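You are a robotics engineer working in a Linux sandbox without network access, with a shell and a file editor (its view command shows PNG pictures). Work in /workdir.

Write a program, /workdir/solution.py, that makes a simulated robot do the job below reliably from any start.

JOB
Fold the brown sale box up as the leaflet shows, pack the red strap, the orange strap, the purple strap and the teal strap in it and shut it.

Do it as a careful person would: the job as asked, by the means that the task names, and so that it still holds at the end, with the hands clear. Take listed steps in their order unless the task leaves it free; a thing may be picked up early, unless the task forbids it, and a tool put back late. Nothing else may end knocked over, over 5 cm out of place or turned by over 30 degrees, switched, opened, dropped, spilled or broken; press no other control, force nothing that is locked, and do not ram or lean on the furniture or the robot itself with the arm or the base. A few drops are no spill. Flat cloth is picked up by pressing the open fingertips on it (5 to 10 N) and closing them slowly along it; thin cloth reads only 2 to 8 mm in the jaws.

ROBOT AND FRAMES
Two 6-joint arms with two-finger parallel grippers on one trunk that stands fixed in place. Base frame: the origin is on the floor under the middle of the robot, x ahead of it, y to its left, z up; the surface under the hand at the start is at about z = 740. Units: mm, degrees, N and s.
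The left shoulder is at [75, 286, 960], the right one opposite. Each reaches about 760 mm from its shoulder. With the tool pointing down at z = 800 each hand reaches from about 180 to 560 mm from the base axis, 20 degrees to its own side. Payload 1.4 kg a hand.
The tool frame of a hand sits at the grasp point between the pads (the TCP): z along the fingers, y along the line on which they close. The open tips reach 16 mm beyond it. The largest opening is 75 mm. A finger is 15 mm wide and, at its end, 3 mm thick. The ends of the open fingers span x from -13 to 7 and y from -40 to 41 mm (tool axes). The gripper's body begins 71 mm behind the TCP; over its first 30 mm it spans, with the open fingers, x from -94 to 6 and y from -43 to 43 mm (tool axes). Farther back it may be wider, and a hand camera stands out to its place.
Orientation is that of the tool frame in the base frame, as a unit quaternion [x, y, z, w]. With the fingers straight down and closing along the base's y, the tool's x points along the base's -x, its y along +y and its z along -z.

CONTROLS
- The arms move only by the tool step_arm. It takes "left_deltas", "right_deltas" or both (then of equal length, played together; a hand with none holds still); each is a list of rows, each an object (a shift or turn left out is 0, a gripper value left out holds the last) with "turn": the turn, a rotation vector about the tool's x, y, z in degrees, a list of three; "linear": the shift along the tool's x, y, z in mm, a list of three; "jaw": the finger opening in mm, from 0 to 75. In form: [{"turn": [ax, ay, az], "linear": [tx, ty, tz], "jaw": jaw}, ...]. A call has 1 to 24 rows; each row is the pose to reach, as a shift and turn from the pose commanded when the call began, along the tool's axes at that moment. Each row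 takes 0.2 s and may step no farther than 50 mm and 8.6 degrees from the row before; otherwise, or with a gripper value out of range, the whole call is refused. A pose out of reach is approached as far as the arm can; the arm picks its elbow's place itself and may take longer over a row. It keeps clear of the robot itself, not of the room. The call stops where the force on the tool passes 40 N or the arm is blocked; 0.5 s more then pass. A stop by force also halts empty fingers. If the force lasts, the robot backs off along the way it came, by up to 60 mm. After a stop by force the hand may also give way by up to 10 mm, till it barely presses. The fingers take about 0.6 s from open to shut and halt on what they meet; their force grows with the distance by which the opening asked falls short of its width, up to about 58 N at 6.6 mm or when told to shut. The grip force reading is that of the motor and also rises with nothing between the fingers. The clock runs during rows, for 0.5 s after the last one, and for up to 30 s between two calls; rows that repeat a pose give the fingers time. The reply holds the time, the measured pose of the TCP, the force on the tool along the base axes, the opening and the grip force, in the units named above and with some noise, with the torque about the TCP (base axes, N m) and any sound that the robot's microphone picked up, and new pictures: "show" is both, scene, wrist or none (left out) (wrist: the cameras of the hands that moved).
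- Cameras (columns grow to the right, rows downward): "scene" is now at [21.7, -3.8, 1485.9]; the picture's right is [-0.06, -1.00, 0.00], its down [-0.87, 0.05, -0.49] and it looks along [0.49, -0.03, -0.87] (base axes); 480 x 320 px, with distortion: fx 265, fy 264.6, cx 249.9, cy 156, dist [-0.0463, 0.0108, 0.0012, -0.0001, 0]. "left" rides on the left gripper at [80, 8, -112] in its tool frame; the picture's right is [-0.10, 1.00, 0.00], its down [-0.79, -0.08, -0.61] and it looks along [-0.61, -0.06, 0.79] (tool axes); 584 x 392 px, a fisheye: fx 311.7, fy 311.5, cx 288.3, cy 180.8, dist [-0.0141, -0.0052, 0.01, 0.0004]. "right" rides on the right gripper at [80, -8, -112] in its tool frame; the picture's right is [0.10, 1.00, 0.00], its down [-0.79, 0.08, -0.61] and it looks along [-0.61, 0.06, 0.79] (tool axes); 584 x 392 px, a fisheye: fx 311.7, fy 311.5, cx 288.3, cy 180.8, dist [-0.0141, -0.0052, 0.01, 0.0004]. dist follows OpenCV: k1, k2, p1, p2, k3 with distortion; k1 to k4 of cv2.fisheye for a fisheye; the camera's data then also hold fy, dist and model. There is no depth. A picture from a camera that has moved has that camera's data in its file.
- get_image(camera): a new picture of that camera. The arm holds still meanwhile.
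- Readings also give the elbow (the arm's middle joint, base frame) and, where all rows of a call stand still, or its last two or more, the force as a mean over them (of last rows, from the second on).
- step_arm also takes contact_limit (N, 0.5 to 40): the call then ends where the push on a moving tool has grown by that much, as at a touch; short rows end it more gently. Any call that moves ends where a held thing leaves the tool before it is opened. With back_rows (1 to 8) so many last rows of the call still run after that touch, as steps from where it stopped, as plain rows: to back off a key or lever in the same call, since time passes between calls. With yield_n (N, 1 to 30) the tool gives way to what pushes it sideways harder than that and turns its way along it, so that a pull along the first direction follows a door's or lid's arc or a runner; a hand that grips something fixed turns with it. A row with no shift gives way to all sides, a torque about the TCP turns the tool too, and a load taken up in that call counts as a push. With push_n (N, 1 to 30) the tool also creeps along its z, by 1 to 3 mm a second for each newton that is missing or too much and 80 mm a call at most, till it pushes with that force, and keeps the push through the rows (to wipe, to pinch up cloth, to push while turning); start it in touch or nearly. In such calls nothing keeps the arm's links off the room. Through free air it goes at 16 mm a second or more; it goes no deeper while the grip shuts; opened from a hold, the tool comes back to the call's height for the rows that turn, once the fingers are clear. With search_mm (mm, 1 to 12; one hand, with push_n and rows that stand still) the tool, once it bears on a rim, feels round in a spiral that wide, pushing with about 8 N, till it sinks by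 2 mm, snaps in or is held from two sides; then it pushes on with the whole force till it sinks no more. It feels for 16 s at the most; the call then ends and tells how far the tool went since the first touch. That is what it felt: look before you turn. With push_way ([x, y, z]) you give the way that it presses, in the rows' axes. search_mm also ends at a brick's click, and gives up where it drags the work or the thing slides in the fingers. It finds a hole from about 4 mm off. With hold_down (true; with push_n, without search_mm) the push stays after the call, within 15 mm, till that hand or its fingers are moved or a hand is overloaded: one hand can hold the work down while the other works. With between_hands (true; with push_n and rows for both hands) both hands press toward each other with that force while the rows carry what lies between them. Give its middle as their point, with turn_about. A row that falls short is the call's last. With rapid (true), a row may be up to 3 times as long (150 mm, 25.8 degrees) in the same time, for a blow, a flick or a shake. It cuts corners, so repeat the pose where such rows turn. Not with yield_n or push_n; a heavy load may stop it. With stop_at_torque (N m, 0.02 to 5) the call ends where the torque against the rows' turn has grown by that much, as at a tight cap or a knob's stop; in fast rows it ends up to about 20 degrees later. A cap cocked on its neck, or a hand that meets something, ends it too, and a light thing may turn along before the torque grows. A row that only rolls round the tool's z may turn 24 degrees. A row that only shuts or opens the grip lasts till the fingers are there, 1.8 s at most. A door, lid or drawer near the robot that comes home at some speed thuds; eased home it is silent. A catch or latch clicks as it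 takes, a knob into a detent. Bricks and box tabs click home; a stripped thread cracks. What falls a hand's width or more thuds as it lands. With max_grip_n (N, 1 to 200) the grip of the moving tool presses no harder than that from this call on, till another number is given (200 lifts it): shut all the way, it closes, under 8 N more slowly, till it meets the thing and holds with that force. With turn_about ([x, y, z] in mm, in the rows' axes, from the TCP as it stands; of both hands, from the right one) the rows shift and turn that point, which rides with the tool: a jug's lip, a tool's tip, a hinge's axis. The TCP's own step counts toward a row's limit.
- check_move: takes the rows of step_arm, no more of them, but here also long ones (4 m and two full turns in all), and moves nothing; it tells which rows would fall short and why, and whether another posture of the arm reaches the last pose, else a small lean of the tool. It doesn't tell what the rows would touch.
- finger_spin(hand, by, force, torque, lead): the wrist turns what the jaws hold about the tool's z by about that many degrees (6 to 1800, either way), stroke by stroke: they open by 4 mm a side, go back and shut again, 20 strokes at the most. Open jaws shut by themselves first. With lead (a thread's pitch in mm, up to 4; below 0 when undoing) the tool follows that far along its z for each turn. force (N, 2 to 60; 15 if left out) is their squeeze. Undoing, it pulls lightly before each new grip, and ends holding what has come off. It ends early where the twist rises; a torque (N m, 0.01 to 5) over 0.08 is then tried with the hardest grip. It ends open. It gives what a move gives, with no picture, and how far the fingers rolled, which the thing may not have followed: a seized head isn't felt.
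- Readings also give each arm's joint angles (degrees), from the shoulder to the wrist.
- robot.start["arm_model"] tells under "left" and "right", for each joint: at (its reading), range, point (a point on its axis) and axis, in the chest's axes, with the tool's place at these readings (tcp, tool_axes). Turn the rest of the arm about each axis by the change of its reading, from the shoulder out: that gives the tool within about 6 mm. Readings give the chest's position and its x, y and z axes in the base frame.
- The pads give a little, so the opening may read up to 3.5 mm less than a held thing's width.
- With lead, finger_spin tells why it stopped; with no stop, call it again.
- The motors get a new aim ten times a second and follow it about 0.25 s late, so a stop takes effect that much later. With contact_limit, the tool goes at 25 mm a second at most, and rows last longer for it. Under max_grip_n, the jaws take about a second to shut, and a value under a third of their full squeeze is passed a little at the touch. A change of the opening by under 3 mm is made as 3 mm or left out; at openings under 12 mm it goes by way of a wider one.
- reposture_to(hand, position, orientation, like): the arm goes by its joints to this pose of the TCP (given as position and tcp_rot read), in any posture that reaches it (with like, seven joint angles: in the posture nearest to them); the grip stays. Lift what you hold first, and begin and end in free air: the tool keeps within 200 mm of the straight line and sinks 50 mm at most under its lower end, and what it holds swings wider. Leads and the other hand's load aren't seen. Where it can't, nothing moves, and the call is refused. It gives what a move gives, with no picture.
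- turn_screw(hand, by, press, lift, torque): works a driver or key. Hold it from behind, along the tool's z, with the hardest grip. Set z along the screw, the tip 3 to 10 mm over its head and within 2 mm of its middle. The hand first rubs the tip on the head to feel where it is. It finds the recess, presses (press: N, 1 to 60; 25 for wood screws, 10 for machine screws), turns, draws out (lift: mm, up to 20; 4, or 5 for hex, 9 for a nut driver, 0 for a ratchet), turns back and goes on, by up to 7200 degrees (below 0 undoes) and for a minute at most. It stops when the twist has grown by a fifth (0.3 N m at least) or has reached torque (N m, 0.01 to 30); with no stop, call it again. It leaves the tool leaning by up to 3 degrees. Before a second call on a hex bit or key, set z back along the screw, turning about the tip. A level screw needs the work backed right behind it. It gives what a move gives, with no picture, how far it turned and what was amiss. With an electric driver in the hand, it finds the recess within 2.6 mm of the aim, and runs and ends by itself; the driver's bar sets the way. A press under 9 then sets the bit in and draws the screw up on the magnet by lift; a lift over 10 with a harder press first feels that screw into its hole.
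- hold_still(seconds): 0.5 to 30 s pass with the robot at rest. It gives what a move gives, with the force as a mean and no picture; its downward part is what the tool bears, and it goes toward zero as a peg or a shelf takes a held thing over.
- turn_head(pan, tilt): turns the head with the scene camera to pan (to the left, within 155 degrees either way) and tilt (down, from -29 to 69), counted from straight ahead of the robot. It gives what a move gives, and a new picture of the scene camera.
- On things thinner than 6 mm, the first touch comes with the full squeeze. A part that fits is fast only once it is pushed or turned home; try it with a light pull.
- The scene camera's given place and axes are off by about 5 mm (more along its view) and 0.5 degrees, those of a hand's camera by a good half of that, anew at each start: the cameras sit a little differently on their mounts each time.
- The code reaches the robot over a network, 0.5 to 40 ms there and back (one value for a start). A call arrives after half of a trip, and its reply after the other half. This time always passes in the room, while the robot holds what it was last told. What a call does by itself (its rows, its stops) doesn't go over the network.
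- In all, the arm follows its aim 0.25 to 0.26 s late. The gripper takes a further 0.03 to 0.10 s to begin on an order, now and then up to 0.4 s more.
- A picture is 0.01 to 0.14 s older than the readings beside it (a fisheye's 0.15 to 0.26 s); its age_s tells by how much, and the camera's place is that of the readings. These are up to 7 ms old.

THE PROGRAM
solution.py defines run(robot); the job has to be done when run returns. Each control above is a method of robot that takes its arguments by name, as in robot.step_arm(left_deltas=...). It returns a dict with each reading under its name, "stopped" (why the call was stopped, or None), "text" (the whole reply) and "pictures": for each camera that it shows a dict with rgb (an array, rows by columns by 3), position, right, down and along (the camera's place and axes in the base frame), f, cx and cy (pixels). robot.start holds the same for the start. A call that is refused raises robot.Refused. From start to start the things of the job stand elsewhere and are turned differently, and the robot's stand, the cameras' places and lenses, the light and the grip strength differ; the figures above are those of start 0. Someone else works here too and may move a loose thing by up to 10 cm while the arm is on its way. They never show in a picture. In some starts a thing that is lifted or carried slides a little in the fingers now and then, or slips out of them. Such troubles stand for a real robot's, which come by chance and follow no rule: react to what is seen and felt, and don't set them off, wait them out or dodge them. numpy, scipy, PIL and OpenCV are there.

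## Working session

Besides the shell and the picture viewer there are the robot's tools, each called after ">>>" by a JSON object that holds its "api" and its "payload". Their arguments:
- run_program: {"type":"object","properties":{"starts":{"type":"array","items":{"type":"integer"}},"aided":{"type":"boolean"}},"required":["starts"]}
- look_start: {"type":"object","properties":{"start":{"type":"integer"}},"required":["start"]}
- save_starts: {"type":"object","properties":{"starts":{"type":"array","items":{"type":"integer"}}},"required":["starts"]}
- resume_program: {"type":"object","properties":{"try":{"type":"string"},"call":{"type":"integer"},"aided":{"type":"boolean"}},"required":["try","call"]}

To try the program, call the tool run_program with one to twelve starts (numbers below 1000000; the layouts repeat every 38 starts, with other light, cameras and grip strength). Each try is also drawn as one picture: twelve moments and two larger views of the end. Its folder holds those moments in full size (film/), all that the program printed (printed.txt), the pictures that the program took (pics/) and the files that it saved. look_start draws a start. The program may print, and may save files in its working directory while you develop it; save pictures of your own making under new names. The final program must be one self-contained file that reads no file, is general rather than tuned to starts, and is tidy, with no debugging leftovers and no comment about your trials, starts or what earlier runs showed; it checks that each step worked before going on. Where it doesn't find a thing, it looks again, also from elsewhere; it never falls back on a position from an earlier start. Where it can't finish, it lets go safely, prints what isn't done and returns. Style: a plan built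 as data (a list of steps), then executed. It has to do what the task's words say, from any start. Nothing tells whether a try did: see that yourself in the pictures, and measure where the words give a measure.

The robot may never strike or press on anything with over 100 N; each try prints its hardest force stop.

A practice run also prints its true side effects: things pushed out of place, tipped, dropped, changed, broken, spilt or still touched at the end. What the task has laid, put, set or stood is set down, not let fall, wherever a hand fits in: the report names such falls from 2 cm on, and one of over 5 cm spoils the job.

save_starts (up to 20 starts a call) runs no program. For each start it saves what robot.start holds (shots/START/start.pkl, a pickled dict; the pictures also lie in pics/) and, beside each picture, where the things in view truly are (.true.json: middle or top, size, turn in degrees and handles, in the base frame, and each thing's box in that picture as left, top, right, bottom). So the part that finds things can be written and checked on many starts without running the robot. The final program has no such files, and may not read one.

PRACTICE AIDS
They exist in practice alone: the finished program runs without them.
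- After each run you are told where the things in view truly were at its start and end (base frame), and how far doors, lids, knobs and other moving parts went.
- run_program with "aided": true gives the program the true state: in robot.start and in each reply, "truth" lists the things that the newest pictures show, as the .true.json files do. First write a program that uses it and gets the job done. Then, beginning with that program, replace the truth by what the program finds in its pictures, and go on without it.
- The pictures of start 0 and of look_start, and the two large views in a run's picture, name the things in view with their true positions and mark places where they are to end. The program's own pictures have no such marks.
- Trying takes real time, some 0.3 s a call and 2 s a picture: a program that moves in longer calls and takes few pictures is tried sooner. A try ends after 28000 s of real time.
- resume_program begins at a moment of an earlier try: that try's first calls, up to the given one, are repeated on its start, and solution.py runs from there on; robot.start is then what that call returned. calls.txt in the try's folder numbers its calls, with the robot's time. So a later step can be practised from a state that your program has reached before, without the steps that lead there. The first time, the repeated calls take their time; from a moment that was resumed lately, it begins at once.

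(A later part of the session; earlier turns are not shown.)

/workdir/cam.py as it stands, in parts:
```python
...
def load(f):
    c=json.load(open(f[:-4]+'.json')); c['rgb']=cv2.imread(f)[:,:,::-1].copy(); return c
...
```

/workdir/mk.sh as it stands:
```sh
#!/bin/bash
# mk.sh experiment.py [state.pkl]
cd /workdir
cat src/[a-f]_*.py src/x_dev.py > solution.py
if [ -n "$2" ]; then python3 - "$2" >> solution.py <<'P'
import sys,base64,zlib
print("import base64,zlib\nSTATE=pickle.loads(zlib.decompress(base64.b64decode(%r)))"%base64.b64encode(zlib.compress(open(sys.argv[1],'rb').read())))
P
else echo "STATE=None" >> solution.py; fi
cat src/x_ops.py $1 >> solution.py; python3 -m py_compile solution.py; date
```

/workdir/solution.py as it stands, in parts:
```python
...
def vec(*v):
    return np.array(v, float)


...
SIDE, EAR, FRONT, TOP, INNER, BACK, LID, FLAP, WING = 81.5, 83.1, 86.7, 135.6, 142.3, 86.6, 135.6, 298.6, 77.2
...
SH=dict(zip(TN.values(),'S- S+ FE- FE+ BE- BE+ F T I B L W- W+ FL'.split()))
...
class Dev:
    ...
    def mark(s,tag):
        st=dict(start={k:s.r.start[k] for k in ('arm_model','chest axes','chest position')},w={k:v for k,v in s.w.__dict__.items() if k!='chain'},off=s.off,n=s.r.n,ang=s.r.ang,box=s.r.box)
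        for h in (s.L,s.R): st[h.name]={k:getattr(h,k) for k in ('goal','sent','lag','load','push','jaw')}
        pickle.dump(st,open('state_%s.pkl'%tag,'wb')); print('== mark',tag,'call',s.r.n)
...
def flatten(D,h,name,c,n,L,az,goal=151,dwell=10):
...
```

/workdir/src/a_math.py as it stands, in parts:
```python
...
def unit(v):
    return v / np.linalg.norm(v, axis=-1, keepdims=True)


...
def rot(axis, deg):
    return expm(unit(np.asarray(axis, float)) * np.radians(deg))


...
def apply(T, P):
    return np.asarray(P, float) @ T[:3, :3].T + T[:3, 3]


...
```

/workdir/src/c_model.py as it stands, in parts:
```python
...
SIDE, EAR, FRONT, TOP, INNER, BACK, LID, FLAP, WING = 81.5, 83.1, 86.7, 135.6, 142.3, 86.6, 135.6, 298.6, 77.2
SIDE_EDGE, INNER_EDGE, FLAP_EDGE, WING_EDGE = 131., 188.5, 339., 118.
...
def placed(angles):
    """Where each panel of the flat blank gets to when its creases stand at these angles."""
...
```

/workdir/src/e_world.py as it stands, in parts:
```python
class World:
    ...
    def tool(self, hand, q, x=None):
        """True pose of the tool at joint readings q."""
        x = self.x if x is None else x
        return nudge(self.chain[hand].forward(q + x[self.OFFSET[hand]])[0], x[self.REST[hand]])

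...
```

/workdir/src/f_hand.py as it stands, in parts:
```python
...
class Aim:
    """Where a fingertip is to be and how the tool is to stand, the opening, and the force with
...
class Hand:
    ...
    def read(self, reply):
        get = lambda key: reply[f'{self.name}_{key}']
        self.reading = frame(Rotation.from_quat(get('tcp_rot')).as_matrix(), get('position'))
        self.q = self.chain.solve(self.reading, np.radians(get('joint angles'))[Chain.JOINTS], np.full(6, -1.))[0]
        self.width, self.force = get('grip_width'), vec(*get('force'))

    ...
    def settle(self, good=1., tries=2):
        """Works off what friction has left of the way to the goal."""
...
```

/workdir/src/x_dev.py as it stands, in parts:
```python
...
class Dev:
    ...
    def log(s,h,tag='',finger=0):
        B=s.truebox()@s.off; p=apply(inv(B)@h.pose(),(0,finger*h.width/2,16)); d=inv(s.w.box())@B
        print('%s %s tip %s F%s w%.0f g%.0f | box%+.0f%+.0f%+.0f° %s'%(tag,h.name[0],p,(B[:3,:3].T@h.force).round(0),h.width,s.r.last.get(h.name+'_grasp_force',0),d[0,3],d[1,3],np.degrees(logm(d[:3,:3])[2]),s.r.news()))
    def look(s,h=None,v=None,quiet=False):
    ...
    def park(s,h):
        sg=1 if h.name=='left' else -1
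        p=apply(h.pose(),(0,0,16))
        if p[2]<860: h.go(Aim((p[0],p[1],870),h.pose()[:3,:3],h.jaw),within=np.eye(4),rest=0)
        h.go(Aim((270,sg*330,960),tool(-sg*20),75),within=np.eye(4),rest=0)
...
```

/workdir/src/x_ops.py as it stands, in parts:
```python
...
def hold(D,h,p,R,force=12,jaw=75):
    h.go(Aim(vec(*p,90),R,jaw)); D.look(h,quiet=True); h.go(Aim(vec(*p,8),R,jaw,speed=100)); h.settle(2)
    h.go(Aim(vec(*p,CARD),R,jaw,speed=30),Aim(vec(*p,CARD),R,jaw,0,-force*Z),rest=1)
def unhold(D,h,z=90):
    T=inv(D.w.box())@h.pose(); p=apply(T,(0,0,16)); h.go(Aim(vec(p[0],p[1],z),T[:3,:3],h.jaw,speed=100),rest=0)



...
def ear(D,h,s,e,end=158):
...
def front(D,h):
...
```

```bash
cd /workdir && cat src/x_dev.py src/x_ops.py; echo ------; cat e.py
```

```text
import pickle
np.set_printoptions(precision=1,suppress=True,linewidth=200)
TN={'left side':'side-','right side':'side+','left front ear':'front ear-','right front ear':'front ear+','left back ear':'back ear-','right back ear':'back ear+','front wall':'front','wall top':'top','inner wall':'inner','back wall':'back','lid':'lid','left lid wing':'wing-','right lid wing':'wing+','lid flap':'flap'}
SH=dict(zip(TN.values(),'S- S+ FE- FE+ BE- BE+ F T I B L W- W+ FL'.split()))
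class Spy:
    def __init__(s,robot):
        s.r=robot; s.bad=0; s.start=robot.start; s.Refused=robot.Refused; s.ang={}; s.box=None; s.n=0; s.note(robot.start); s.shown={}; s.things={}
    def note(s,r):
        for t in r.get('truth',[]):
            n=t['name'][15:]
            if t['name']=='brown sale box': s.box=t
            elif n in TN and 'now' in t: s.ang[TN[n]]=t['now']
        for l in r.get('text','').split('\n'):
            if any(w in l for w in ('reach','sound','heard','click','thud','crack')): print('   !!',l.replace('out of reach, approached as far as the arm can','OOR')[:130])
        if r.get('stopped'): print('   !! stop',r['stopped'][:110])
        if 'out of reach' in r.get('text',''):
            s.bad+=1
            if s.bad>1: raise Trouble('blocked')
    def __getattr__(s,k):
        def f(**kw):
            r=getattr(s.r,k)(**kw); s.n+=1; s.note(r); s.last=r; return r
        return f
    def news(s):
        o=' '.join('%s %.0f'%(SH[k],v) for k,v in s.ang.items() if abs(v-s.shown.get(k,0))>.9); s.shown.update({k:v for k,v in s.ang.items() if abs(v-s.shown.get(k,0))>.9})
        return o+(' tilt%d'%s.box['tilt'] if s.box['tilt'] else '')
class Dev:
    def __init__(s,robot,state=None):
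        old=pickle.load(open(state,'rb')) if isinstance(state,str) else state
        if old: robot.start.update({k:v for k,v in old['start'].items() if k not in robot.start})
        s.r=Spy(robot); s.w=World(robot.start); s.L,s.R=[Hand(s.r,s.w,h) for h in HANDS]; s.views=[]
        if old:
            s.w.__dict__.update(old['w']); s.r.n=old['n']; s.r.ang={**old['ang'],**s.r.ang}; s.r.box=s.r.box or old['box']
            for h in (s.L,s.R): h.__dict__.update(old[h.name])
        else: s.w.x[:3]=*s.r.box['centre'][:2],np.radians(s.r.box['yaw'])
        s.off=old.get('off',inv(s.truebox())@s.w.box()) if old else np.eye(4)
    def mark(s,tag):
        st=dict(start={k:s.r.start[k] for k in ('arm_model','chest axes','chest position')},w={k:v for k,v in s.w.__dict__.items() if k!='chain'},off=s.off,n=s.r.n,ang=s.r.ang,box=s.r.box)
        for h in (s.L,s.R): st[h.name]={k:getattr(h,k) for k in ('goal','sent','lag','load','push','jaw')}
        pickle.dump(st,open('state_%s.pkl'%tag,'wb')); print('== mark',tag,'call',s.r.n)
    def truebox(s): b=s.r.box; return frame(rot(Z,b['yaw']),(*b['centre'][:2],740))
    def log(s,h,tag='',finger=0):
        B=s.truebox()@s.off; p=apply(inv(B)@h.pose(),(0,finger*h.width/2,16)); d=inv(s.w.box())@B
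        print('%s %s tip %s F%s w%.0f g%.0f | box%+.0f%+.0f%+.0f° %s'%(tag,h.name[0],p,(B[:3,:3].T@h.force).round(0),h.width,s.r.last.get(h.name+'_grasp_force',0),d[0,3],d[1,3],np.degrees(logm(d[:3,:3])[2]),s.r.news()))
    def look(s,h=None,v=None,quiet=False):
        v=v or (h.view() if h else Picture(s.r.get_image(camera='scene')['pictures']['scene']))
        B=s.truebox()@s.off; d=inv(s.w.box())@B
        if np.linalg.norm(d[:2,3])>4 or abs(logm(d[:3,:3])[2])>.03: s.w.x[:3]=*B[:2,3],logm(B[:3,:3])[2]
        s.w.loosen()
        for k,a in s.r.ang.items(): s.w.expect(k,a,.5)
        sh=s.w.update(v); s.views.append((v.data,v.hand,s.w.camera(v)[0],s.w.box(),s.w.angles()))
        s.off=inv(s.truebox())@s.w.box(); d=inv(s.off)
        if not quiet or sh<.7: print('  look',v.hand,'%.2f'%sh,'box',s.w.x[:2],'%.1f'%np.degrees(s.w.x[2]),'err',d[:2,3],'%.1f'%np.degrees(logm(d[:3,:3])[2]),s.r.news())
    def park(s,h):
        sg=1 if h.name=='left' else -1
        p=apply(h.pose(),(0,0,16))
        if p[2]<860: h.go(Aim((p[0],p[1],870),h.pose()[:3,:3],h.jaw),within=np.eye(4),rest=0)
        h.go(Aim((270,sg*330,960),tool(-sg*20),75),within=np.eye(4),rest=0)
    def init(s):
        for h in (s.L,s.R): s.park(h)
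        s.look(quiet=True); o=s.w.box()[:3,3]
        for h,sg in ((s.L,-1),(s.R,1)):
            vs=[]
            for p,R in (((-30,-sg*110,140),tool(0,0,0)),((-20,-sg*70,90),tool(sg*80,sg*60,15)),((0,-sg*90,90),tool(-sg*40,sg*30,20))):
                h.go(Aim(o+p,R,75),within=np.eye(4)); vs.append(h.view())
            s.w.calibrate_mount(vs)
            for v in vs: s.look(v=v,quiet=True)
            print(h.name,'mount',s.w.mount[h.name][:3],'off',np.degrees(s.w.x[World.OFFSET[h.name]]))
            s.park(h)
    def done(s): pickle.dump(s.views,open('views.pkl','wb'))

def run(robot):
    D=Dev(robot,STATE)
    try: go(D,D.L,D.R)
    except Trouble as t: print('TROUBLE',t)
    D.done()

cos=lambda a:np.cos(np.radians(a)); sin=lambda a:np.sin(np.radians(a))
def stroke(D,h,name,c,n,L,R0,goal=140,rest=None,press=23,roll=None,flat=25,dwell=20):
    rho=D.r.ang.get(name,0) if rest is None else rest
    d=min(69.5-L*cos(rho)-(2 if rho>20 else 0),56); f=-int(np.sign(R0[:,1]@n)); Rt=lambda a:rot(np.cross(n,Z),a)@R0
    p=c-d*n+CARD*Z; F=-press*Z; th0=-6.5 if rho<5 else -2 if rho<30 else 0; hover=max(45,L*sin(rho)+22)
    s0=L*sin(rho+3)
    phi=lambda th:th+np.degrees(np.arcsin(min(.9,(s0+d*sin(th)+1.4)/L)))
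    span=lambda th:min(75,d*cos(th)+L*cos(phi(th)-th)-1)
    h.go(Aim(p+hover*Z,Rt(th0),75,f)); D.look(h,quiet=True)
    h.go(Aim(p+6*Z,Rt(th0),75,f,speed=80)); h.settle()
    if rho>=33: F=F*.7
    h.go(Aim(p,Rt(th0),75,f,speed=30),*[Aim(p,Rt(th0),75,f,F*k) for k in (.3,.55,.75,.9,1)],rest=0); out='%s d%d'%(name,d)
    def rep(a): return ' |%d w%.0f x%.0f %s'%(a,h.width,(c-apply(inv(D.truebox()@D.off)@h.pose(),(0,f*h.width/2,16)))@n,D.r.news())
    if rho<33:
        a=roll or (18 if rho<5 else 30)
        h.go(Aim(p,Rt(th0),0,f,F,span=span(th0)),max_grip_n=12,rest=2)
        out+=rep(th0); less=span(th0)-h.width
        h.go(*[Aim(p,Rt(x),0,f,F,span=span(x)-less,speed=22 if rho<5 and x<11 else 45) for x in (0,5,10,(10+a)/2,a)],rest=1); out+=rep(a)
        p[:2]=tipof(D,h,Aim(p,Rt(a),h.width,f).point)[:2]
        h.go(*[Aim(p,Rt(a),x,f,F) for x in np.linspace(min(75,h.width+4),75,3)],Aim(p,Rt(0),75,f,F*.5),Aim(p+max(hover,L+18)*Z,Rt(0),75,f,speed=120),rest=1)
    else:
        r=min(d-14,.68*L) if d>L*.85 else .6*d
        def on(g,r=r):
            u,z=d+r*cos(g)+CARD*sin(g),r*sin(g)-CARD*cos(g)-1.4
            return np.degrees(np.arctan2(z,u)),min(75,np.hypot(u,z))
        a=18; w=min(75,d*cos(18)+L*cos(62))
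        if rho<55:
            h.go(Aim(p,Rt(0),0,f,F,span=span(0)),max_grip_n=12,rest=1)
            h.go(*[Aim(p,Rt(x),w,f,F,span=s,speed=70) for x,s in zip((6,12,18),np.linspace(span(0),w,4)[1:])],rest=2); out+=rep(18)
        else: h.go(Aim(p,Rt(18),75,f,F,speed=70),rest=0)
        path=[*zip(np.linspace(18,on(100)[0],5)[1:],np.linspace(h.width,on(100)[1],5)[1:]),*[on(g) for g in (112,124,136,142)]]
        h.go(*[Aim(p,Rt(a),w,f,F,speed=70) for a,w in path],rest=3,max_grip_n=18); a,w=path[-1]; out+=rep(a)
        if d>L*.85:
            tip=lambda g:c+n*(r*cos(g)+CARD*sin(g))+Z*(1.4+r*sin(g)-CARD*cos(g))
            h.go(*[Aim(tip(142+(goal-142)*k),Rt(a+(5-a)*min(1,2*k)),w,-f,-Z*np.interp(k,(0,.3,1),(14,14,flat))) for k in np.linspace(0,1,8)[1:]],rest=dwell,max_grip_n=60); out+=rep(5)+' F%.0f'%h.force[2]
            h.go(Aim(tip(142),Rt(5),w,-f,speed=60),*[Aim(tip(g),Rt(5),w+(75-w)*k,-f,speed=100) for g,k in ((120,.5),(95,1),(65,1))],Aim(tip(65)+(L+20-tip(65)[2])*Z,Rt(5),75,-f,speed=120),rest=1)
        else: h.go(*[Aim(p,Rt(a),x,f,F) for x in np.linspace(min(75,h.width+4),75,3)],Aim(p,Rt(0),75,f,F*.5),Aim(p+max(hover,L+18)*Z,Rt(0),75,f,speed=120),rest=1)
    print(out,'| rest',D.r.news())

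def crease(D,h,name,c,n,L,R0,goal,want,**k):
    for i in range(7):
        if D.r.ang.get(name,0)>=want: return
        stroke(D,h,name,c,n,L,R0,goal,**k)

def hold(D,h,p,R,force=12,jaw=75):
    h.go(Aim(vec(*p,90),R,jaw)); D.look(h,quiet=True); h.go(Aim(vec(*p,8),R,jaw,speed=100)); h.settle(2)
    h.go(Aim(vec(*p,CARD),R,jaw,speed=30),Aim(vec(*p,CARD),R,jaw,0,-force*Z),rest=1)
def unhold(D,h,z=90):
    T=inv(D.w.box())@h.pose(); p=apply(T,(0,0,16)); h.go(Aim(vec(p[0],p[1],z),T[:3,:3],h.jaw,speed=100),rest=0)



def outward(D,h,p):
    d=D.w.box()[:3,:3].T@(apply(D.w.box(),p)-h.chain.points[0]); return np.degrees(np.arctan2(d[1],d[0]))

cos=lambda a:np.cos(np.radians(a)); sin=lambda a:np.sin(np.radians(a))
def ear(D,h,s,e,end=158):
    lean=max(0,42/np.tan(np.radians(D.r.ang['side+' if s>0 else 'side-'])))
    def aim(x,y,z,w,f,speed): return Aim(vec(s*(SIDE+x),e*(EAR+y),z)-(6.5-Aim(Z,R,0).point[0])*R[:,0],R,np.clip(w,0,75),f*s*int(np.sign(R[0,1])),speed=speed)
    def first(a,z=10,speed=70): return aim(np.interp(a,(0,30),(lean,0))-44*sin(a)+1.4*cos(a),44*cos(a)+1.4*sin(a),z,65,1,speed)
    def second(a,z=28,speed=70,y=0):
        off=np.interp(a,(135,155),(lean,1)); x=off-46*sin(a)+np.interp(a,(45,90,135),(5.5,2,-1.4))
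        return aim(x,y or 46*cos(a)+1.4*sin(a),z,(off+np.interp(a,(30,80,130,150),(7,16,16,1.5))-x)/abs(R[0,1]),-1,speed)
    a0=D.r.ang[('back' if e>0 else 'front')+' ear'+('+' if s>0 else '-')]-16
    for tilt,az in [(t,a) for t in (0,10,20,30) for a in (85,78,71,64)]:
        R=tool(e*az,-e*90,tilt)
        if h.room([first(a0,70),first(95),second(20),second(end),second(60,70)])>4: break
    h.go(first(a0,70,200)); D.look(h,quiet=True); h.go(first(a0,10,100),rest=0)
    out='ear t%d az%d'%(tilt,az)
    for a in (40,98):
        h.go(*[first(x) for x in np.linspace(a0,a,int((a-a0)/12)+2)[1:]],rest=1); out+=' | %d %s'%(a,D.r.news()); a0=a
    h.go(first(65,15,100),first(35,25,100),aim(-20,66,28,65,1,150),second(20,y=66,speed=150),second(20),rest=0); a0=20; out+=' | r %s'%D.r.news()
    for a in (80,130,end):
        h.go(*[second(x) for x in np.linspace(a0,a,int((a-a0)/12)+2)[1:]],rest=4 if a==end else 0,max_grip_n=25); out+=' | %d w%.0f %s'%(a,h.width,D.r.news()); a0=a
    h.go(second(145),second(130),second(110),second(85),second(65),second(65,70,150)); D.log(h,out+' |')
def front(D,h):
    def aim(y,z,t,w=0,speed=70): return Aim((0,y,z),tool(0,90,t),w,1,speed=speed)
    h.go(aim(-212,50,40,speed=200)); D.look(h,quiet=True); h.go(aim(-208,8,45)); h.settle(); h.go(aim(-200,3,45),aim(-182,3,45),rest=0); D.log(h,'in',1)
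    h.go(*[aim(-FRONT-np.interp(a,(0,30),(92,85))*cos(a),1.4+87*sin(a),np.interp(a,(30,105),(45,25))) for a in (8,15,25,40,55,70,85,97)],rest=1); D.log(h,'arc',1)
    def over(G):
        T=np.interp(G,(45,105,180),(28,88,90)); F=np.interp(G,(45,70),(88,92)); r=31
        _,y,z=apply(placed(dict(front=F,top=T,inner=G-T))['inner'],(0,-INNER-r,0)); t=np.interp(G,(50,125),(22,0))
        return aim(y+np.interp(G,(45,90),(-3,0)),z,t,np.clip((y+FRONT+np.interp(G,(90,115),(6,0)))/cos(t),0,75))
    for A in ((55,70),(85,100),(115,130),(145,160),(170,180)):
        h.go(*[over(G) for G in A],rest=2,max_grip_n=25); D.log(h,'top%d'%A[-1],1)
    h.go(Aim((0,-83.3,18),tool(0),0,0),rest=4,max_grip_n=30); D.log(h,'pinch',1)
    h.go(Aim((0,-83.3,18),tool(0),40,0),rest=3); D.log(h,'open',1)
    h.go(Aim((0,-83.3,90),tool(0),40,0)); D.log(h,'up',1)

def tipof(D,h,point): return apply(inv(D.w.box())@h.pose(),point)
def flatten(D,h,name,c,n,L,az,goal=151,dwell=10):
    rho=D.r.ang[name]; r=L-12
    def A(a,up=0,push=(0,0,0),speed=70): return Aim(c+n*(r*cos(a)+4*sin(a))+Z*(1.4+r*sin(a)-1.4*cos(a)+up),R,0,0,push,speed=speed)
    def angle():
        t=tipof(D,h,A(goal).point)-c; u,z=t@n-3,t[2]-1.4
        return np.degrees(np.arctan2(z,u)+1.4/np.hypot(u,z))
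    for tilt in (0,8,16,24,32):
        R=tool(az,outward(D,h,c),tilt)
        if h.room([A(rho-25,45),A(goal)])>5: break
    h.go(A(rho-25,45,speed=200)); D.look(h,quiet=True); h.go(*[A(a) for a in np.linspace(rho-25,138,7)],A(goal,0,-n*4-Z*4),rest=2); out='flat t%d '%tilt
    for force in range(8,33,3):
        out+='|%.0f %s'%(angle(),D.r.news())
        if angle()>goal-1.5: break
        h.go(A(goal,0,-n*5-Z*force),rest=1)
    play({h:[(h.sent,0)]*dwell}); out+=' |%.0f %s %s'%(angle(),D.r.news(),h.force)
    h.go(A(goal-5),*[A(a,speed=100) for a in (125,105,85,65)],A(65,40,speed=150),rest=1); D.log(h,out+' |')

def lift(D,h,c,n,L,R0,tau=6,push=10,down=5,upto=40,tag=''):
    f=int(np.sign(R0[:,1]@n)); R=rot(np.cross(n,Z),-tau)@R0
    def A(a,F=push,dn=0,out=0,up=0,speed=25):
        u=n*cos(a)+Z*sin(a)
        return Aim(c+u*(L+out)+Z*(3*sin(tau)+up),R,75,f,-u*F-Z*dn+(Z*cos(a)-n*sin(a))*min(a,8)/4*(F>0),speed=speed)
    h.go(A(0,0,0,8,45,200)); D.look(h,quiet=True); h.go(A(0,0,0,7,4,100)); h.settle()
    def rep(t):
        p=tipof(D,h,A(0).point)-c; return ' |%s r%.0f z%.1f F%.0f,%.0f %s'%(t,np.hypot(p@n,p[2])-L,p[2],h.force@D.w.box()[:3,:3]@n,h.force[2],D.r.news())
    h.go(A(0,0,down,6),A(0,down,down,3),A(0,down+3,down),A(0,push,down),A(0,push,down/2),rest=1); out=tag+rep('in')
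    h.go(*[A(a*49/L) for a in (0,2,4,7,10,14)],rest=0); out+=rep(14)
    h.go(*[A(a,speed=50) for a in np.linspace(20*49/L,upto,4)],rest=1); out+=rep(upto)
    h.go(A(upto,0,0,0,0,50),A(upto*.6,0,0,8,0,100),A(upto,0,0,14,40,150),rest=0); D.log(h,out+' |')
------
def go(D,L,R):
    hold(D,L,(0,28),tool(-90,-90,40),22)
    lift(D,R,vec(0,-FRONT,0),-Y,INNER_EDGE-FRONT,tool(0),tag='front',upto=25)
    lift(D,R,vec(SIDE,-10,0),X,49.5,tool(90,90,35),tag='far')
    lift(D,R,vec(-SIDE,-10,0),-X,49.5,tool(90,90,35),tag='near')
    unhold(D,L); D.park(L); hold(D,R,(0,205),tool(90,90,40),22)
    lift(D,L,vec(0,FLAP,0),Y,40.4,tool(0),tag='flap')
    lift(D,L,vec(WING,240,0),X,40.8,tool(-90,-90,35),tag='farw')
    lift(D,L,vec(-WING,240,0),-X,40.8,tool(-90,-90,35),tag='nearw')
```

View /workdir/start0/pics/000_scene.png

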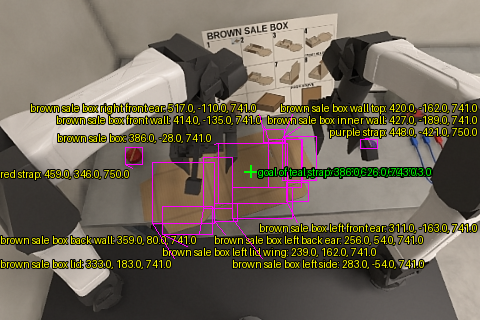

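```bash
cd /workdir && ls runs | tail -20; ls runs/044_start1 runs/044_start1/film; cat runs/044_start1/printed.txt | cut -c1-260; cat show.py mont.py last.sh; ls v pics | head -50
```

```text
026_start13
027_start13
028_start13
029_start13
030_start1
031_start1
032_start1
033_start1
034_start1
035_start1
036_start1
037_start1
038_start1
039_start1
040_start1
041_start1
042_start1
043_start1
044_start1
045_start1
runs/044_start1:
calls.txt
film
film.png
pics
printed.txt
solution.py
state_be.pkl
state_fe.pkl
state_front.pkl
state_held.pkl
state_in.pkl
views.pkl

runs/044_start1/film:
00_193s.png
01_216s.png
02_228s.png
03_255s.png
04_270s.png
05_300s.png
06_317s.png
07_354s.png
08_373s.png
09_415s.png
10_438s.png
11_449s.png
inner d20 |-6 w60 x10 BE- -17 FE- -17 S- 89 S+ 84 |26 w35 x5 I 4 | rest 
inner d20 |-6 w58 x8  |32 w48 x6 T 7 I 34 | rest T 0 I 11
inner d21 |-2 w69 x20  |32 w58 x21 T 11 I 51 | rest T 1 I 21
== mark in call 188
ear t0 az85 | 40 T -0 FE+ 36 | 98 FE+ 97 | r FE+ 48 | 80 w59 FE+ 78 | 130 w53 FE+ 126 S+ 78 | 158 w20 FE+ 156 S+ 90 | r tip [  75.1 -108.9   64.6] F[-1.  1. -2.] w52 g0 | box-0+0-0° FE+ 80
ear t0 az85 | 40 FE- 33 | 98 FE- 94 FE+ 101 | r FE- 46 | 80 w58 FE- 82 S- 85 | 130 w53 FE- 128 | 158 w19 FE- 162 S- 92 | r tip [ -68.7 -113.2   69. ] F[-0.  1. -2.] w52 g0 | box+0+0-0° FE- 82
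== mark fe call 209
ear t0 az71 | 40 S- 85 FE+ 80 S+ 88 BE+ 32 | 98 S+ 85 BE+ 100 | r S+ 83 BE+ 49 | 80 w62 BE+ 76 | 130 w56 S+ 82 BE+ 129 | 168 w14 S+ 85 BE+ 172 | l tip [ 81.7 101.5  66.7] F[-0. -0. -2.] w54 g0 | box-0+0+0° S+ 82 BE+ 87
  look left 0.59 box [389.4 -90.6] 1.0 err [-10.4   1.8] 0.0 
ear t10 az64 | 40 BE- -7 S- 39 | 98 S- 44 | r BE- -9 S- 63 | 80 w65 S- 67 | 130 w59 BE- -15 B -2 F 1 S- 54 tilt1 | 168 w17 BE- 6 B -0 F -0 S- 92 | l tip [-78.7 120.5  65.8] F[ 1. -0. -2.] w57 g0 | box+9-3-2° BE- 2 S- 80
== mark be call 241
== mark held call 248
in r tip [   2.7 -188.     3.5] F[ 4. -5.  2.] w0 g12 | box+0+0-0° 
arc r tip [  1.1 -81.9  84.7] F[-1. -2. -2.] w0 g11 | box+0+0-0° FE- 87 F 80 T 8 I 34 S- 78 FE+ 87 S+ 80
top70 r tip [  1.7 -50.8  71.9] F[-1. -2.  4.] w44 g0 | box+0+0-0° FE- 93 F 91 T 16 I 53 FE+ 94
top100 r tip [  1.7 -48.1  57.5] F[-3. -3.  5.] w43 g0 | box+0+0-0° T 14 I 78
top130 r tip [  1.9 -53.3  52.3] F[-3. -1. 12.] w34 g6 | box+0+0-0° FE- 91 T 7 I 95 S- 80 FE+ 91
top160 r tip [  2.1 -63.6  51.7] F[ 0. -1. 20.] w24 g14 | box+0+0-0° I 100
top180 r tip [  2.7 -69.4  51.4] F[ 1. -1. 20.] w20 g22 | box+0+0-0° I 105 S- 81 S+ 81
pinch r tip [  2.5 -72.2  51.2] F[ 1. -1. 22.] w17 g27 | box+0+0-0° I 109
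open r tip [  2.2 -57.7  38.9] F[ 0.  1. 11.] w40 g1 | box+0+0-0° T 16 S- 83 S+ 83
up r tip [  1.6 -63.4  88.7] F[ 1.  1. -2.] w40 g0 | box+0+0-0° FE- 82 F 52 T 4 I 62 S- 80 FE+ 82
== mark front call 264
  look None 0.96 box [391.1 -85.4] -2.0 err [-7.  -0.9] -0.0 
import sys,glob,cv2,os
from mont import mont
# usage: show.py run cam idx-slice cols scale [crop x0,y0,x1,y1]
run=sys.argv[1]; run=sorted(glob.glob('runs/*'))[-1] if run=='-' else glob.glob('runs/'+run+'*')[0]
fs=[f for f in sorted(glob.glob(run+'/pics/*.png'),key=lambda f:int(os.path.basename(f).split('_')[0])) if any(c in os.path.basename(f) for c in sys.argv[2].split(','))]
sel=sys.argv[3]
fs=eval('fs[%s]'%sel) if ':' in sel else [fs[int(i)] for i in sel.split(',')]
ims=[cv2.imread(f) for f in fs]
if len(sys.argv)>6:
    x0,y0,x1,y1=map(int,sys.argv[6].split(',')); ims=[i[y0:y1,x0:x1] for i in ims]
mont(ims,int(sys.argv[4]),'v/a.png',float(sys.argv[5]),[os.path.basename(f)[:-4] for f in fs])
import sys,cv2,numpy as np
def mont(files,cols,out,scale=1.0,labels=None):
    ims=[cv2.imread(f) if isinstance(f,str) else f for f in files]
    ims=[cv2.resize(i,None,fx=scale,fy=scale,interpolation=cv2.INTER_CUBIC if scale>1 else cv2.INTER_AREA) for i in ims]
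    h=max(i.shape[0] for i in ims); w=max(i.shape[1] for i in ims)
    rows=(len(ims)+cols-1)//cols
    M=np.zeros((rows*h,cols*w,3),np.uint8)
    for k,i in enumerate(ims):
        if labels: cv2.putText(i,str(labels[k]),(4,16),0,0.55,(0,255,255),2)
        M[k//cols*h:k//cols*h+i.shape[0],k%cols*w:k%cols*w+i.shape[1]]=i
    cv2.imwrite(out,M)
if __name__=='__main__':
    out,cols,scale=sys.argv[1],int(sys.argv[2]),float(sys.argv[3])
    fs=sys.argv[4:]
    mont(fs,cols,out,scale,[f.split('/')[-1][:-4] for f in fs])
#!/bin/bash
# prints newest run dir
ls -d /workdir/runs/* | sort | tail -1
pics:

v:
a.png
b.png
blank.npy
cal.pkl
```

View /workdir/runs/044_start1/film.png

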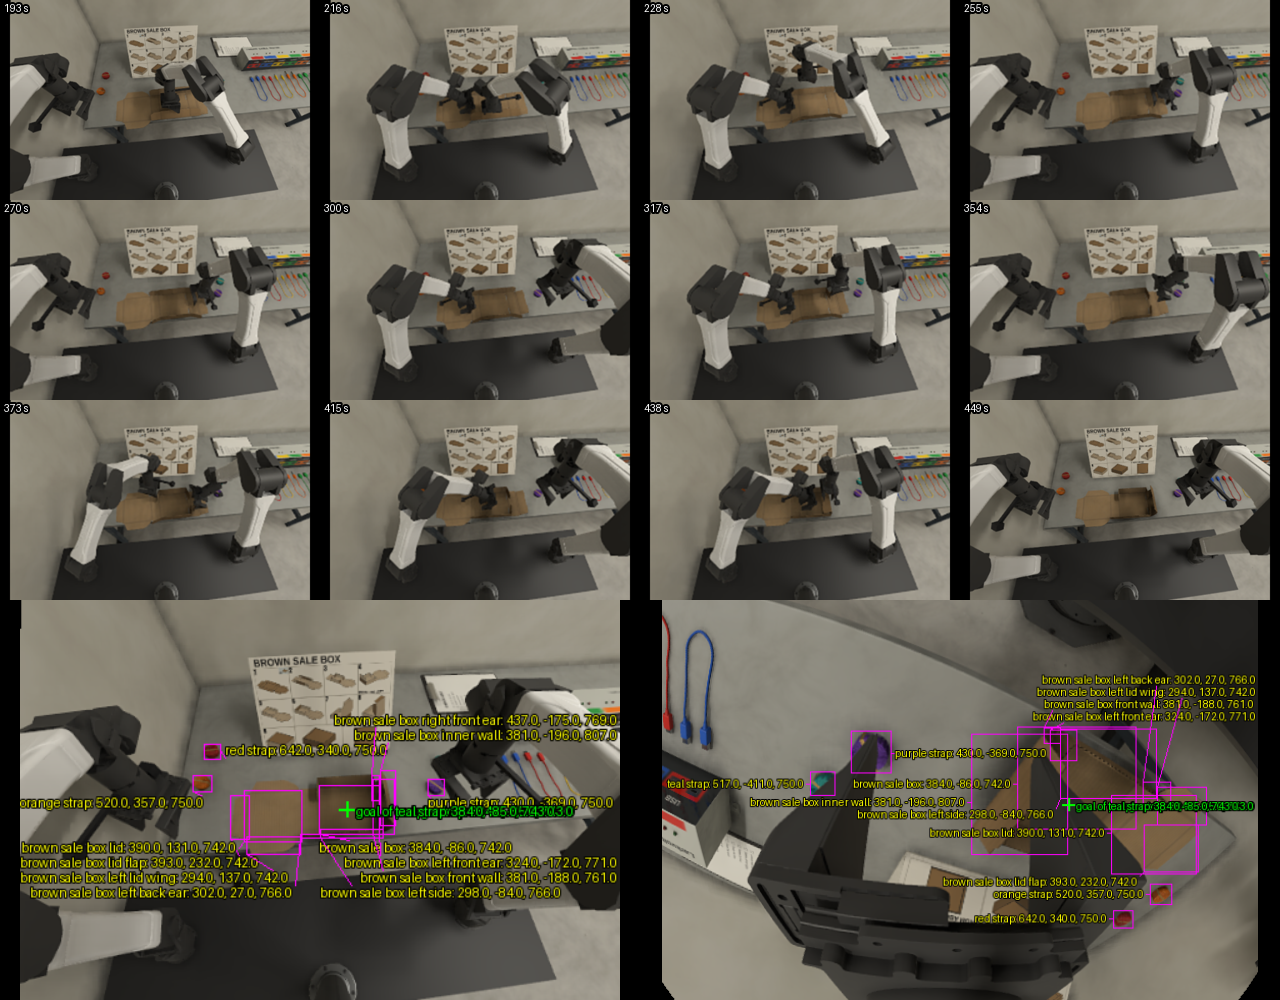

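```bash
cd /workdir && cat runs/045_start1/printed.txt | cut -c1-260; python3 - <<'E'
import json,glob
f=glob.glob('shots/1/pics/*scene*.true.json')[0]
for t in json.load(open(f)) if isinstance(json.load(open(f)),list) else json.load(open(f))['things']:
    print({k:v for k,v in t.items() if k not in('box',)})
E
```

```text
front |in r-5 z1.9 F10,-0  |14 r-5 z12.4 F10,-1 F 3 T 3 I 2 |25 r-6 z42.5 F8,0 F 10 T 14 I 13 | r tip [   0.8 -155.2   92.7] F[ 2.  1. -2.] w75 g0 | box+0+0-0° F 1 T -0 I -0
far |in r-7 z12.9 F17,8  |14 r-34 z7.0 F8,2  |40 r-19 z9.3 F9,2  | r tip [ 74.4 -11.9  75.3] F[-1.  0. -3.] w75 g0 | box+2+1+1° 
   !! stop stopped in row 8 (left hand): the force on the tool passed its limit at 40 N (the readings are from after the 
   !! right hand OOR: row 1 (row 1: the arm would meet the robot's body; short by 3.0 mm and 1.0 degrees)
   !! stop stopped in row 2 (right hand): the force on the tool passed its limit at 41 N (the readings are from after the
near |in r-13 z26.5 F4,3  |14 r-6 z32.9 F1,-3  |40 r-6 z38.2 F0,-2  | r tip [-110.3  -21.4   81.9] F[ 0.  0. -3.] w75 g0 | box+6+12-0° 
   !! stop stopped in row 12 (left hand): the arm was blocked; the commanded pose is now the measured one
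flap |in r-5 z0.7 F10,0  |14 r-5 z7.7 F10,-3 FL 10 |40 r-4 z12.9 F9,-3 FL 17 | l tip [ -0.  304.1  78.5] F[ 0.  1. -2.] w75 g0 | box+0+0+0° FL 2
farw |in r4 z-0.8 F16,0  |14 r-4 z-0.2 F23,-3  |40 r-15 z-0.1 F20,-5  | l tip [ 96.  227.2  80.5] F[-1.  1. -2.] w75 g0 | box-6+6+2° 
   !! stop stopped in row 8 (right hand): the force on the tool passed its limit at 50 N (the readings are from after the
   !! left hand OOR: row 2 (row 2: the arm would meet the robot's body; short by 26.0 mm and 5.0 degrees)
   !! stop stopped in row 2 (left hand): the force on the tool passed its limit at 46 N (the readings are from after the 
TROUBLE blocked
{'name': 'brown sale box', 'centre': [390.0, -96.0, 741.0], 'size': [163.0, 173.0, 3.0], 'yaw': 1.0, 'tilt': 0, 'foot_top_z': [740.0, 743.0]}
{'name': 'red strap', 'centre': [642.0, 340.0, 750.0], 'size': [50.0, 50.0, 20.0], 'yaw': 92.0, 'tilt': 0, 'foot_top_z': [740.0, 760.0]}
{'name': 'brown sale box inside', 'top': [390.0, -94.0, 743.0], 'size': [136.0, 136.0], 'yaw': 1.0}
{'name': 'orange strap', 'centre': [520.0, 357.0, 750.0], 'size': [50.0, 50.0, 20.0], 'yaw': -107.0, 'tilt': 0, 'foot_top_z': [740.0, 760.0]}
{'name': 'purple strap', 'centre': [430.0, -369.0, 750.0], 'size': [50.0, 50.0, 20.0], 'yaw': 40.0, 'tilt': 0, 'foot_top_z': [740.0, 760.0]}
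{'name': 'teal strap', 'centre': [517.0, -411.0, 750.0], 'size': [50.0, 50.0, 20.0], 'yaw': 61.0, 'tilt': 0, 'foot_top_z': [740.0, 760.0]}
{'name': 'brown sale box left lid wing', 'centre': [289.0, 122.0, 741.0], 'handles': [[274.0, 133.0, 741.0]], 'moves': 'turns', 'axis': [-0.03, 1.0, 0.0], 'pivot': [308.0, 119.0, 741.0], 'now': 0.0, 'shut_open': [90.0, 0.0]}
{'name': 'brown sale box lid', 'centre': [385.0, 121.0, 741.0], 'moves': 'turns', 'axis': [1.0, 0.03, 0.0], 'pivot': [387.0, 39.0, 741.0], 'now': 0.0, 'shut_open': [90.0, 0.0]}
{'name': 'brown sale box left back ear', 'centre': [282.0, 12.0, 741.0], 'handles': [[291.0, 33.0, 741.0]], 'moves': 'turns', 'axis': [1.0, 0.03, 0.0], 'pivot': [281.0, -16.0, 741.0], 'now': 0.0, 'shut_open': [90.0, 0.0]}
{'name': 'brown sale box back wall', 'centre': [387.0, 15.0, 741.0], 'moves': 'turns', 'axis': [1.0, 0.03, 0.0], 'pivot': [388.0, -10.0, 741.0], 'now': -0.0, 'shut_open': [90.0, 0.0]}
{'name': 'brown sale box left front ear', 'centre': [287.0, -211.0, 741.0], 'handles': [[298.0, -234.0, 741.0]], 'moves': 'turns', 'axis': [-1.0, -0.03, 0.0], 'pivot': [286.0, -182.0, 741.0], 'now': -0.0, 'shut_open': [90.0, 0.0]}
{'name': 'brown sale box front wall', 'centre': [393.0, -207.0, 741.0], 'moves': 'turns', 'axis': [-1.0, -0.03, 0.0], 'pivot': [393.0, -183.0, 741.0], 'now': -0.0, 'shut_open': [90.0, 0.0]}
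{'name': 'brown sale box wall top', 'centre': [394.0, -235.0, 741.0], 'moves': 'turns', 'axis': [-1.0, -0.03, 0.0], 'pivot': [394.0, -232.0, 741.0], 'now': -0.0, 'shut_open': [90.0, 0.0]}
{'name': 'brown sale box inner wall', 'centre': [395.0, -263.0, 741.0], 'handles': [[395.0, -279.0, 741.0]], 'moves': 'turns', 'axis': [-1.0, -0.03, 0.0], 'pivot': [394.0, -239.0, 741.0], 'now': 0.0, 'shut_open': [90.0, 0.0]}
{'name': 'brown sale box lid flap', 'centre': [382.0, 222.0, 741.0], 'handles': [[382.0, 235.0, 741.0]], 'moves': 'turns', 'axis': [1.0, 0.03, 0.0], 'pivot': [383.0, 202.0, 741.0], 'now': 0.0, 'shut_open': [90.0, 0.0]}
{'name': 'brown sale box left side', 'centre': [284.0, -99.0, 741.0], 'moves': 'turns', 'axis': [-0.03, 1.0, 0.0], 'pivot': [309.0, -98.0, 741.0], 'now': -0.0, 'shut_open': [90.0, 0.0]}
```

```bash
cd /workdir && cat > e.py <<'E'
def go(D,L,R):
    def sc(t): D.r.get_image(camera='scene'); print(t,{SH[k]:round(v,1) for k,v in D.r.ang.items() if k[:4] in('side','fron','back') and abs(v)>1})
    sc('start')
    for goal,dw in ((146,5),(146,100),(153,100)):
        flatten(D,R,'side+',vec(SIDE,-30,0),X,49.5,90,goal=goal,dwell=dw)
        for t in (1,10):
            D.r.hold_still(seconds=t); sc('after %d'%t)
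    D.r.hold_still(seconds=30); sc('after 30')
    D.mark('sides')
E
grep -n "flatten" runs/043_start1/solution.py | tail -3; cat runs/043_start1/printed.txt | cut -c1-250; ./mk.sh e.py runs/043_start1/state_sides.pkl
```

```text
696:def flatten(D,h,name,c,n,L,az,goal=151,dwell=10):
716:    for s,m in ((-1,'-'),(1,'+')): flatten(D,R,'side'+m,vec(s*SIDE,-20,0),s*X,49.5,90)
flat t0 |140 BE- -4 FE- -4 S- 138 S+ 75|143 BE- -7 FE- -7 S- 140|145 BE- -11 FE- -11 S- 142|146 BE- -16 FE- -16 S- 144|148 BE- -20 FE- -19 S- 146|149 BE- -24 FE- -24 S- 147|151 BE- -28 FE- -28 S- 149 |154 BE- -40 FE- -40 S- 152 [-5.6 -1.5 23.3] | r t
  look right 0.49 box [391.4 -87.4] 0.3 err [-10.4  -0.5] 0.7 
flat t0 |143 FE+ -2 S+ 137 BE+ -2|146 FE+ -4 S+ 138 BE+ -4|148 FE+ -7 S+ 140 BE+ -7|151 FE+ -10 S+ 141 BE+ -10 |152 FE+ -14 S+ 143 BE+ -15 [ 6.  -1.1 13.2] | r tip [102.3 -20.9  70. ] F[ 0.  1. -2.] w0 g0 | box+0-0-0° FE+ -0 S+ 84 BE+ -0
== mark sides call 150
ear t0 az80 | 60 w49 FE+ 52 S+ 90 | 130 w53 FE+ 123 S+ 82 | 158 w18 FE+ 157 S+ 90 | r tip [  75.7 -111.2   69.8] F[ 0.  0. -2.] w49 g0 | box+0-0+0° FE+ 79
ear t0 az80 | 60 w49 FE- 35 F -4 T 3 tilt1 | 130 w55 B 2 FE- 28 F -11 T 5 S- 112 tilt2 | 158 w20 B 0 FE- 12 F -2 T 1 S- 106 | r tip [ -81.3 -109.9   73.8] F[ 0.  0. -2.] w48 g0 | box+8-1+2° F -1 S- 89
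== mark fe call 166
ear t0 az70 | 60 w51 F -0 T -0 S+ 86 BE+ 48 | 130 w56 S+ 82 BE+ 128 | 158 w21 S+ 83 BE+ 159 | l tip [ 81.5 105.8  71.1] F[-1. -0. -2.] w51 g0 | box+0+0+0° S+ 82 BE+ 80
ear t0 az60 | 60 w55 L 3 BE- 32 B -4 S- 99 tilt1 | 130 w60 L 2 B -2 S- 97 | 158 w23 L 0 BE- 38 B -0 S- 93 | l tip [-76.6 122.6  73.5] F[-0. -0. -1.] w55 g0 | box+4-3-2° BE- 16 FE- 11 S- 89
== mark be call 191
inner d20 |-6 w63 x13  |26 w41 x14 FE+ 87 S+ 92 | rest FE+ 79 S+ 84
inner d20 |-6 w63 x11  |32 w31 x11 FE+ 83 S+ 92 | rest FE+ 79 S+ 84
inner d20 |-6 w65 x15  |32 w31 x13 FE+ 84 S+ 92 | rest FE+ 79 S+ 84
== mark in call 217
== mark held call 225
in r tip [   5.1 -188.7    3.6] F[ 4. -7. -0.] w0 g0 | box+1-0-1° 
arc r tip [  1.3 -76.2  85.2] F[-0.  0. -1.] w0 g0 | box+1-0-1° 
top70 r tip [  1.1 -51.   64.9] F[-4. -1.  1.] w44 g0 | box+1-0-1° 
top100 r tip [  1.  -46.5  45.7] F[-4. -1. -1.] w43 g0 | box+1-0-1° 
top130 r tip [  2.5 -52.4  30.2] F[-4. -2.  0.] w32 g0 | box+1-0-1° 
top160 r tip [  0.3 -66.1  19.8] F[-2.  0.  2.] w19 g0 | box+1-0-1° 
top180 r tip [ -0.4 -77.2  15.8] F[ 1. -0.  0.] w8 g0 | box+1-0-1° FE+ 76
pinch r tip [  0.  -83.   15.5] F[2. 1. 1.] w1 g0 | box+1-0-1° 
open r tip [ -0.3 -63.7  15.3] F[0. 1. 1.] w40 g0 | box+1-0-1° FE+ 62
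up r tip [  2.7 -63.5  88.8] F[ 1.  1. -2.] w40 g0 | box+1-0-1° 
== mark front call 241
  look None 0.99 box [451.  -59.1] 0.6 err [-10.    2.2] 0.4 
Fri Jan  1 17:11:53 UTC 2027
```

>>> {"api": "resume_program", "payload": {"try": "043_start1", "call": 150, "aided": true}}

```text
start 1: the program ran to its end; ended at 378 s after 41 calls; force stops 0; side effects: sale box lid is still touched; picture: runs/046_start1/film.png
truly, at the start (base frame, mm): brown sale box middle [390.0, -96.0, 741.0], turned 1.0 degrees; red strap middle [642.0, 340.0, 750.0], turned 92.0 degrees; brown sale box inside top [390.0, -94.0, 743.0], turned 1.0 degrees; orange strap middle [520.0, 357.0, 750.0], turned -107.0 degrees; purple strap middle [430.0, -369.0, 750.0], turned 40.0 degrees; teal strap middle [517.0, -411.0, 750.0], turned 61.0 degrees; brown sale box left lid wing middle [289.0, 122.0, 741.0], turned to 0.0 degrees (shut 90.0, open 0.0); brown sale box lid middle [385.0, 121.0, 741.0], turned to 0.0 degrees (shut 90.0, open 0.0); brown sale box left back ear middle [282.0, 12.0, 741.0], turned to 0.0 degrees (shut 90.0, open 0.0); brown sale box back wall middle [387.0, 15.0, 741.0], turned to -0.0 degrees (shut 90.0, open 0.0); brown sale box left front ear middle [287.0, -211.0, 741.0], turned to -0.0 degrees (shut 90.0, open 0.0); brown sale box front wall middle [393.0, -207.0, 741.0], turned to -0.0 degrees (shut 90.0, open 0.0); brown sale box wall top middle [394.0, -235.0, 741.0], turned to -0.0 degrees (shut 90.0, open 0.0); brown sale box inner wall middle [395.0, -263.0, 741.0], turned to 0.0 degrees (shut 90.0, open 0.0); brown sale box lid flap middle [382.0, 222.0, 741.0], turned to 0.0 degrees (shut 90.0, open 0.0); brown sale box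 left side middle [284.0, -99.0, 741.0], turned to -0.0 degrees (shut 90.0, open 0.0)
truly, at the end (base frame, mm): brown sale box middle [380.0, -88.0, 742.0], turned 0.0 degrees; red strap middle [642.0, 340.0, 750.0], turned 92.0 degrees; brown sale box inside top [380.0, -87.0, 743.0], turned 0.0 degrees; orange strap middle [520.0, 357.0, 750.0], turned -107.0 degrees; purple strap middle [430.0, -369.0, 750.0], turned 40.0 degrees; brown sale box back wall middle [379.0, 23.0, 741.0], turned to -0.0 degrees (shut 90.0, open 0.0); brown sale box lid middle [379.0, 129.0, 741.0], turned to 0.0 degrees (shut 90.0, open 0.0); brown sale box right side middle [462.0, -88.0, 766.0], turned to 88.4 degrees (shut 90.0, open 0.0); brown sale box right back ear middle [468.0, 22.0, 766.0], turned to -12.9 degrees (shut 90.0, open 0.0); brown sale box left back ear middle [289.0, 21.0, 766.0], turned to -16.9 degrees (shut 90.0, open 0.0); brown sale box right front ear middle [469.0, -200.0, 766.0], turned to -12.7 degrees (shut 90.0, open 0.0); brown sale box right lid wing middle [475.0, 133.0, 742.0], turned to 0.1 degrees (shut 90.0, open 0.0); brown sale box left lid wing middle [283.0, 131.0, 742.0], turned to 0.1 degrees (shut 90.0, open 0.0); brown sale box front wall middle [381.0, -200.0, 742.0], turned to 0.0 degrees (shut 90.0, open 0.0); brown sale box lid flap middle [378.0, 230.0, 742.0], turned to 0.0 degrees (shut 90.0, open 0.0); brown sale box wall top middle [381.0, -228.0, 742.0], turned to -0.0 degrees (shut 90.0, open 0.0)
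truly, parts that move: brown sale box left lid wing turns from 90 (shut) to 0 (open) degrees: 0 at the start, 0 to 0.1 on the way, 0.1 at the end; brown sale box lid turns from 90 (shut) to 0 (open) degrees: 0 at the start, 0 to 0 on the way, 0 at the end; brown sale box left back ear turns from 90 (shut) to 0 (open) degrees: 0 at the start, -16.9 to 0 on the way, -16.9 at the end; brown sale box back wall turns from 90 (shut) to 0 (open) degrees: -0 at the start, -0 to -0 on the way, -0 at the end; brown sale box left front ear turns from 90 (shut) to 0 (open) degrees: -0 at the start, -0 to -0 on the way, -0 at the end; brown sale box front wall turns from 90 (shut) to 0 (open) degrees: -0 at the start, -0 to -0 on the way, 0 at the end; brown sale box wall top turns from 90 (shut) to 0 (open) degrees: -0 at the start, -0 to -0 on the way, -0 at the end; brown sale box inner wall turns from 90 (shut) to 0 (open) degrees: 0 at the start, 0 to 0 on the way, -0 at the end
start {'BE-': -16.9, 'FE-': -16.7, 'S-': 88.6, 'S+': 83.6}
  look right 0.56 box [392.5 -90.5] 0.2 err [-11.5   2.6] 0.8 BE- -17 FE- -17 S- 89 S+ 84
flat t0 |145 FE+ -2 S+ 137 BE+ -2 |146 FE+ -4 BE+ -4 [8.7 0.1 4.8] | r tip [101.9 -32.   68.3] F[-2. -2. -2.] w0 g0 | box-1+0+0° FE+ -1 S+ 84 BE+ -1
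after 1 {'BE-': -16.9, 'FE-': -16.7, 'S-': 88.6, 'S+': 83.6}
after 10 {'BE-': -16.9, 'FE-': -16.7, 'S-': 88.6, 'S+': 83.6}
  look right 0.57 box [392.4 -91.1] 0.0 err [-12.3   3.1] 1.0 
flat t0 |145 FE+ -3 S+ 137 BE+ -3 |146 FE+ -5 S+ 138 BE+ -6 [ 5.  -1.9  5. ] | r tip [102.  -30.5  68.6] F[ 1.  1. -2.] w0 g0 | box-0-0-1° FE+ -1 S+ 84 BE+ -1
after 1 {'BE-': -16.9, 'FE-': -16.7, 'S-': 88.6, 'S+': 83.6}
after 10 {'BE-': -16.9, 'FE-': -16.7, 'S-': 88.6, 'S+': 83.6}
  look right 0.54 box [391.6 -90.9] -0.0 err [-11.6   2.9] 0.0 
flat t0 |145 FE+ -4 S+ 138 BE+ -4|147 FE+ -7 S+ 140 BE+ -7|149 FE+ -9 S+ 141 BE+ -9|152 FE+ -12 S+ 142 BE+ -12 |156 FE+ -28 S+ 148 BE+ -28 [ 5.8 -2.3 14.1] | r tip [103.5 -32.6  69.8] F[ 1.  1. -2.] w0 g0 | box+0+0+0° FE+ -13 S+ 88 BE+ -13
after 1 {'BE-': -16.9, 'FE-': -16.7, 'S-': 88.6, 'FE+': -12.7, 'S+': 88.4, 'BE+': -12.9}
after 10 {'BE-': -16.9, 'FE-': -16.7, 'S-': 88.6, 'FE+': -12.7, 'S+': 88.4, 'BE+': -12.9}
after 30 {'BE-': -16.9, 'FE-': -16.7, 'S-': 88.6, 'FE+': -12.7, 'S+': 88.4, 'BE+': -12.9}
== mark sides call 191
```

```bash
cd /workdir && python3 - <<'E'
s=open('src/x_ops.py').read()
s=s.replace("""    a0=D.r.ang[('back' if e>0 else 'front')+' ear'+('+' if s>0 else '-')]-16
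    for tilt,az in [(t,a) for t in (0,10,20,30) for a in (85,78,71,64)]:
        R=tool(e*az,-e*90,tilt)
""","""    rest=D.r.ang[('back' if e>0 else 'front')+' ear'+('+' if s>0 else '-')]
    for tilt,az in [(t,a) for t in (0,10,20,30) for a in (85,78,71,64)]:
        R=tool(e*az,-e*90,tilt); a0=rest-14-.7*(90-az)*(s*e<0)
""")
s+='''
def lift2(D,h,upto=60,tau=6):
    R=rot(np.cross(-Y,Z),-tau)@tool(0); f=-1
    def A(G,F,dn=0,out=0,up=0,speed=25):
        fr=min(G*.27,12); inn=min(G*.3,13)
        p=apply(placed(dict(front=fr,top=G-fr-inn,inner=inn))['inner'],(0,-INNER_EDGE,0)); u=unit(p-vec(0,-FRONT,0))
        return Aim(p-out*Y+Z*(3*sin(tau)+up),R,75,f,-u*F-Z*dn+np.cross(u,X)*min(G,8)/4*(F>0),speed=speed)
    h.go(A(0,0,0,8,45,200)); D.look(h,quiet=True); h.go(A(0,0,0,7,4,100)); h.settle()
    h.go(A(0,0,5,6),A(0,5,5,3),A(0,8,5),A(0,10,5),A(0,10,2.5),rest=1); D.log(h,'in',f)
    h.go(*[A(G,10) for G in (0,2,4,7,10,14,20,28)],rest=0); D.log(h,'28',f)
    h.go(*[A(G,F,speed=50) for G,F in zip(np.linspace(38,upto+25,5),(9,7,5,4,3))],rest=4); D.log(h,'top',f)
    h.go(A(upto+25,0,0,0,0,50),A(upto*.6,0,0,10,0,100),A(upto*.6,0,0,20,0,150),rest=0); D.log(h,'off',f)
'''
open('src/x_ops.py','w').write(s)
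E
cat > e.py <<'E'
def go(D,L,R):
    ear(D,R,1,-1,162); ear(D,R,-1,-1,162); D.mark('fe')
    D.park(R); unhold(D,L); D.park(L); hold(D,R,(0,-121),tool(90,90,38))
    ear(D,L,1,1,170); ear(D,L,-1,1,170); D.mark('be')
    D.park(L); unhold(D,R); D.park(R); hold(D,L,(0,28),tool(-90,-90,40),20); D.mark('held')
    lift2(D,R); D.mark('lift')
    front(D,R); D.mark('front')
E
./mk.sh e.py runs/046_start1/state_sides.pkl
```

```text
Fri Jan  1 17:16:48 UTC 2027
```

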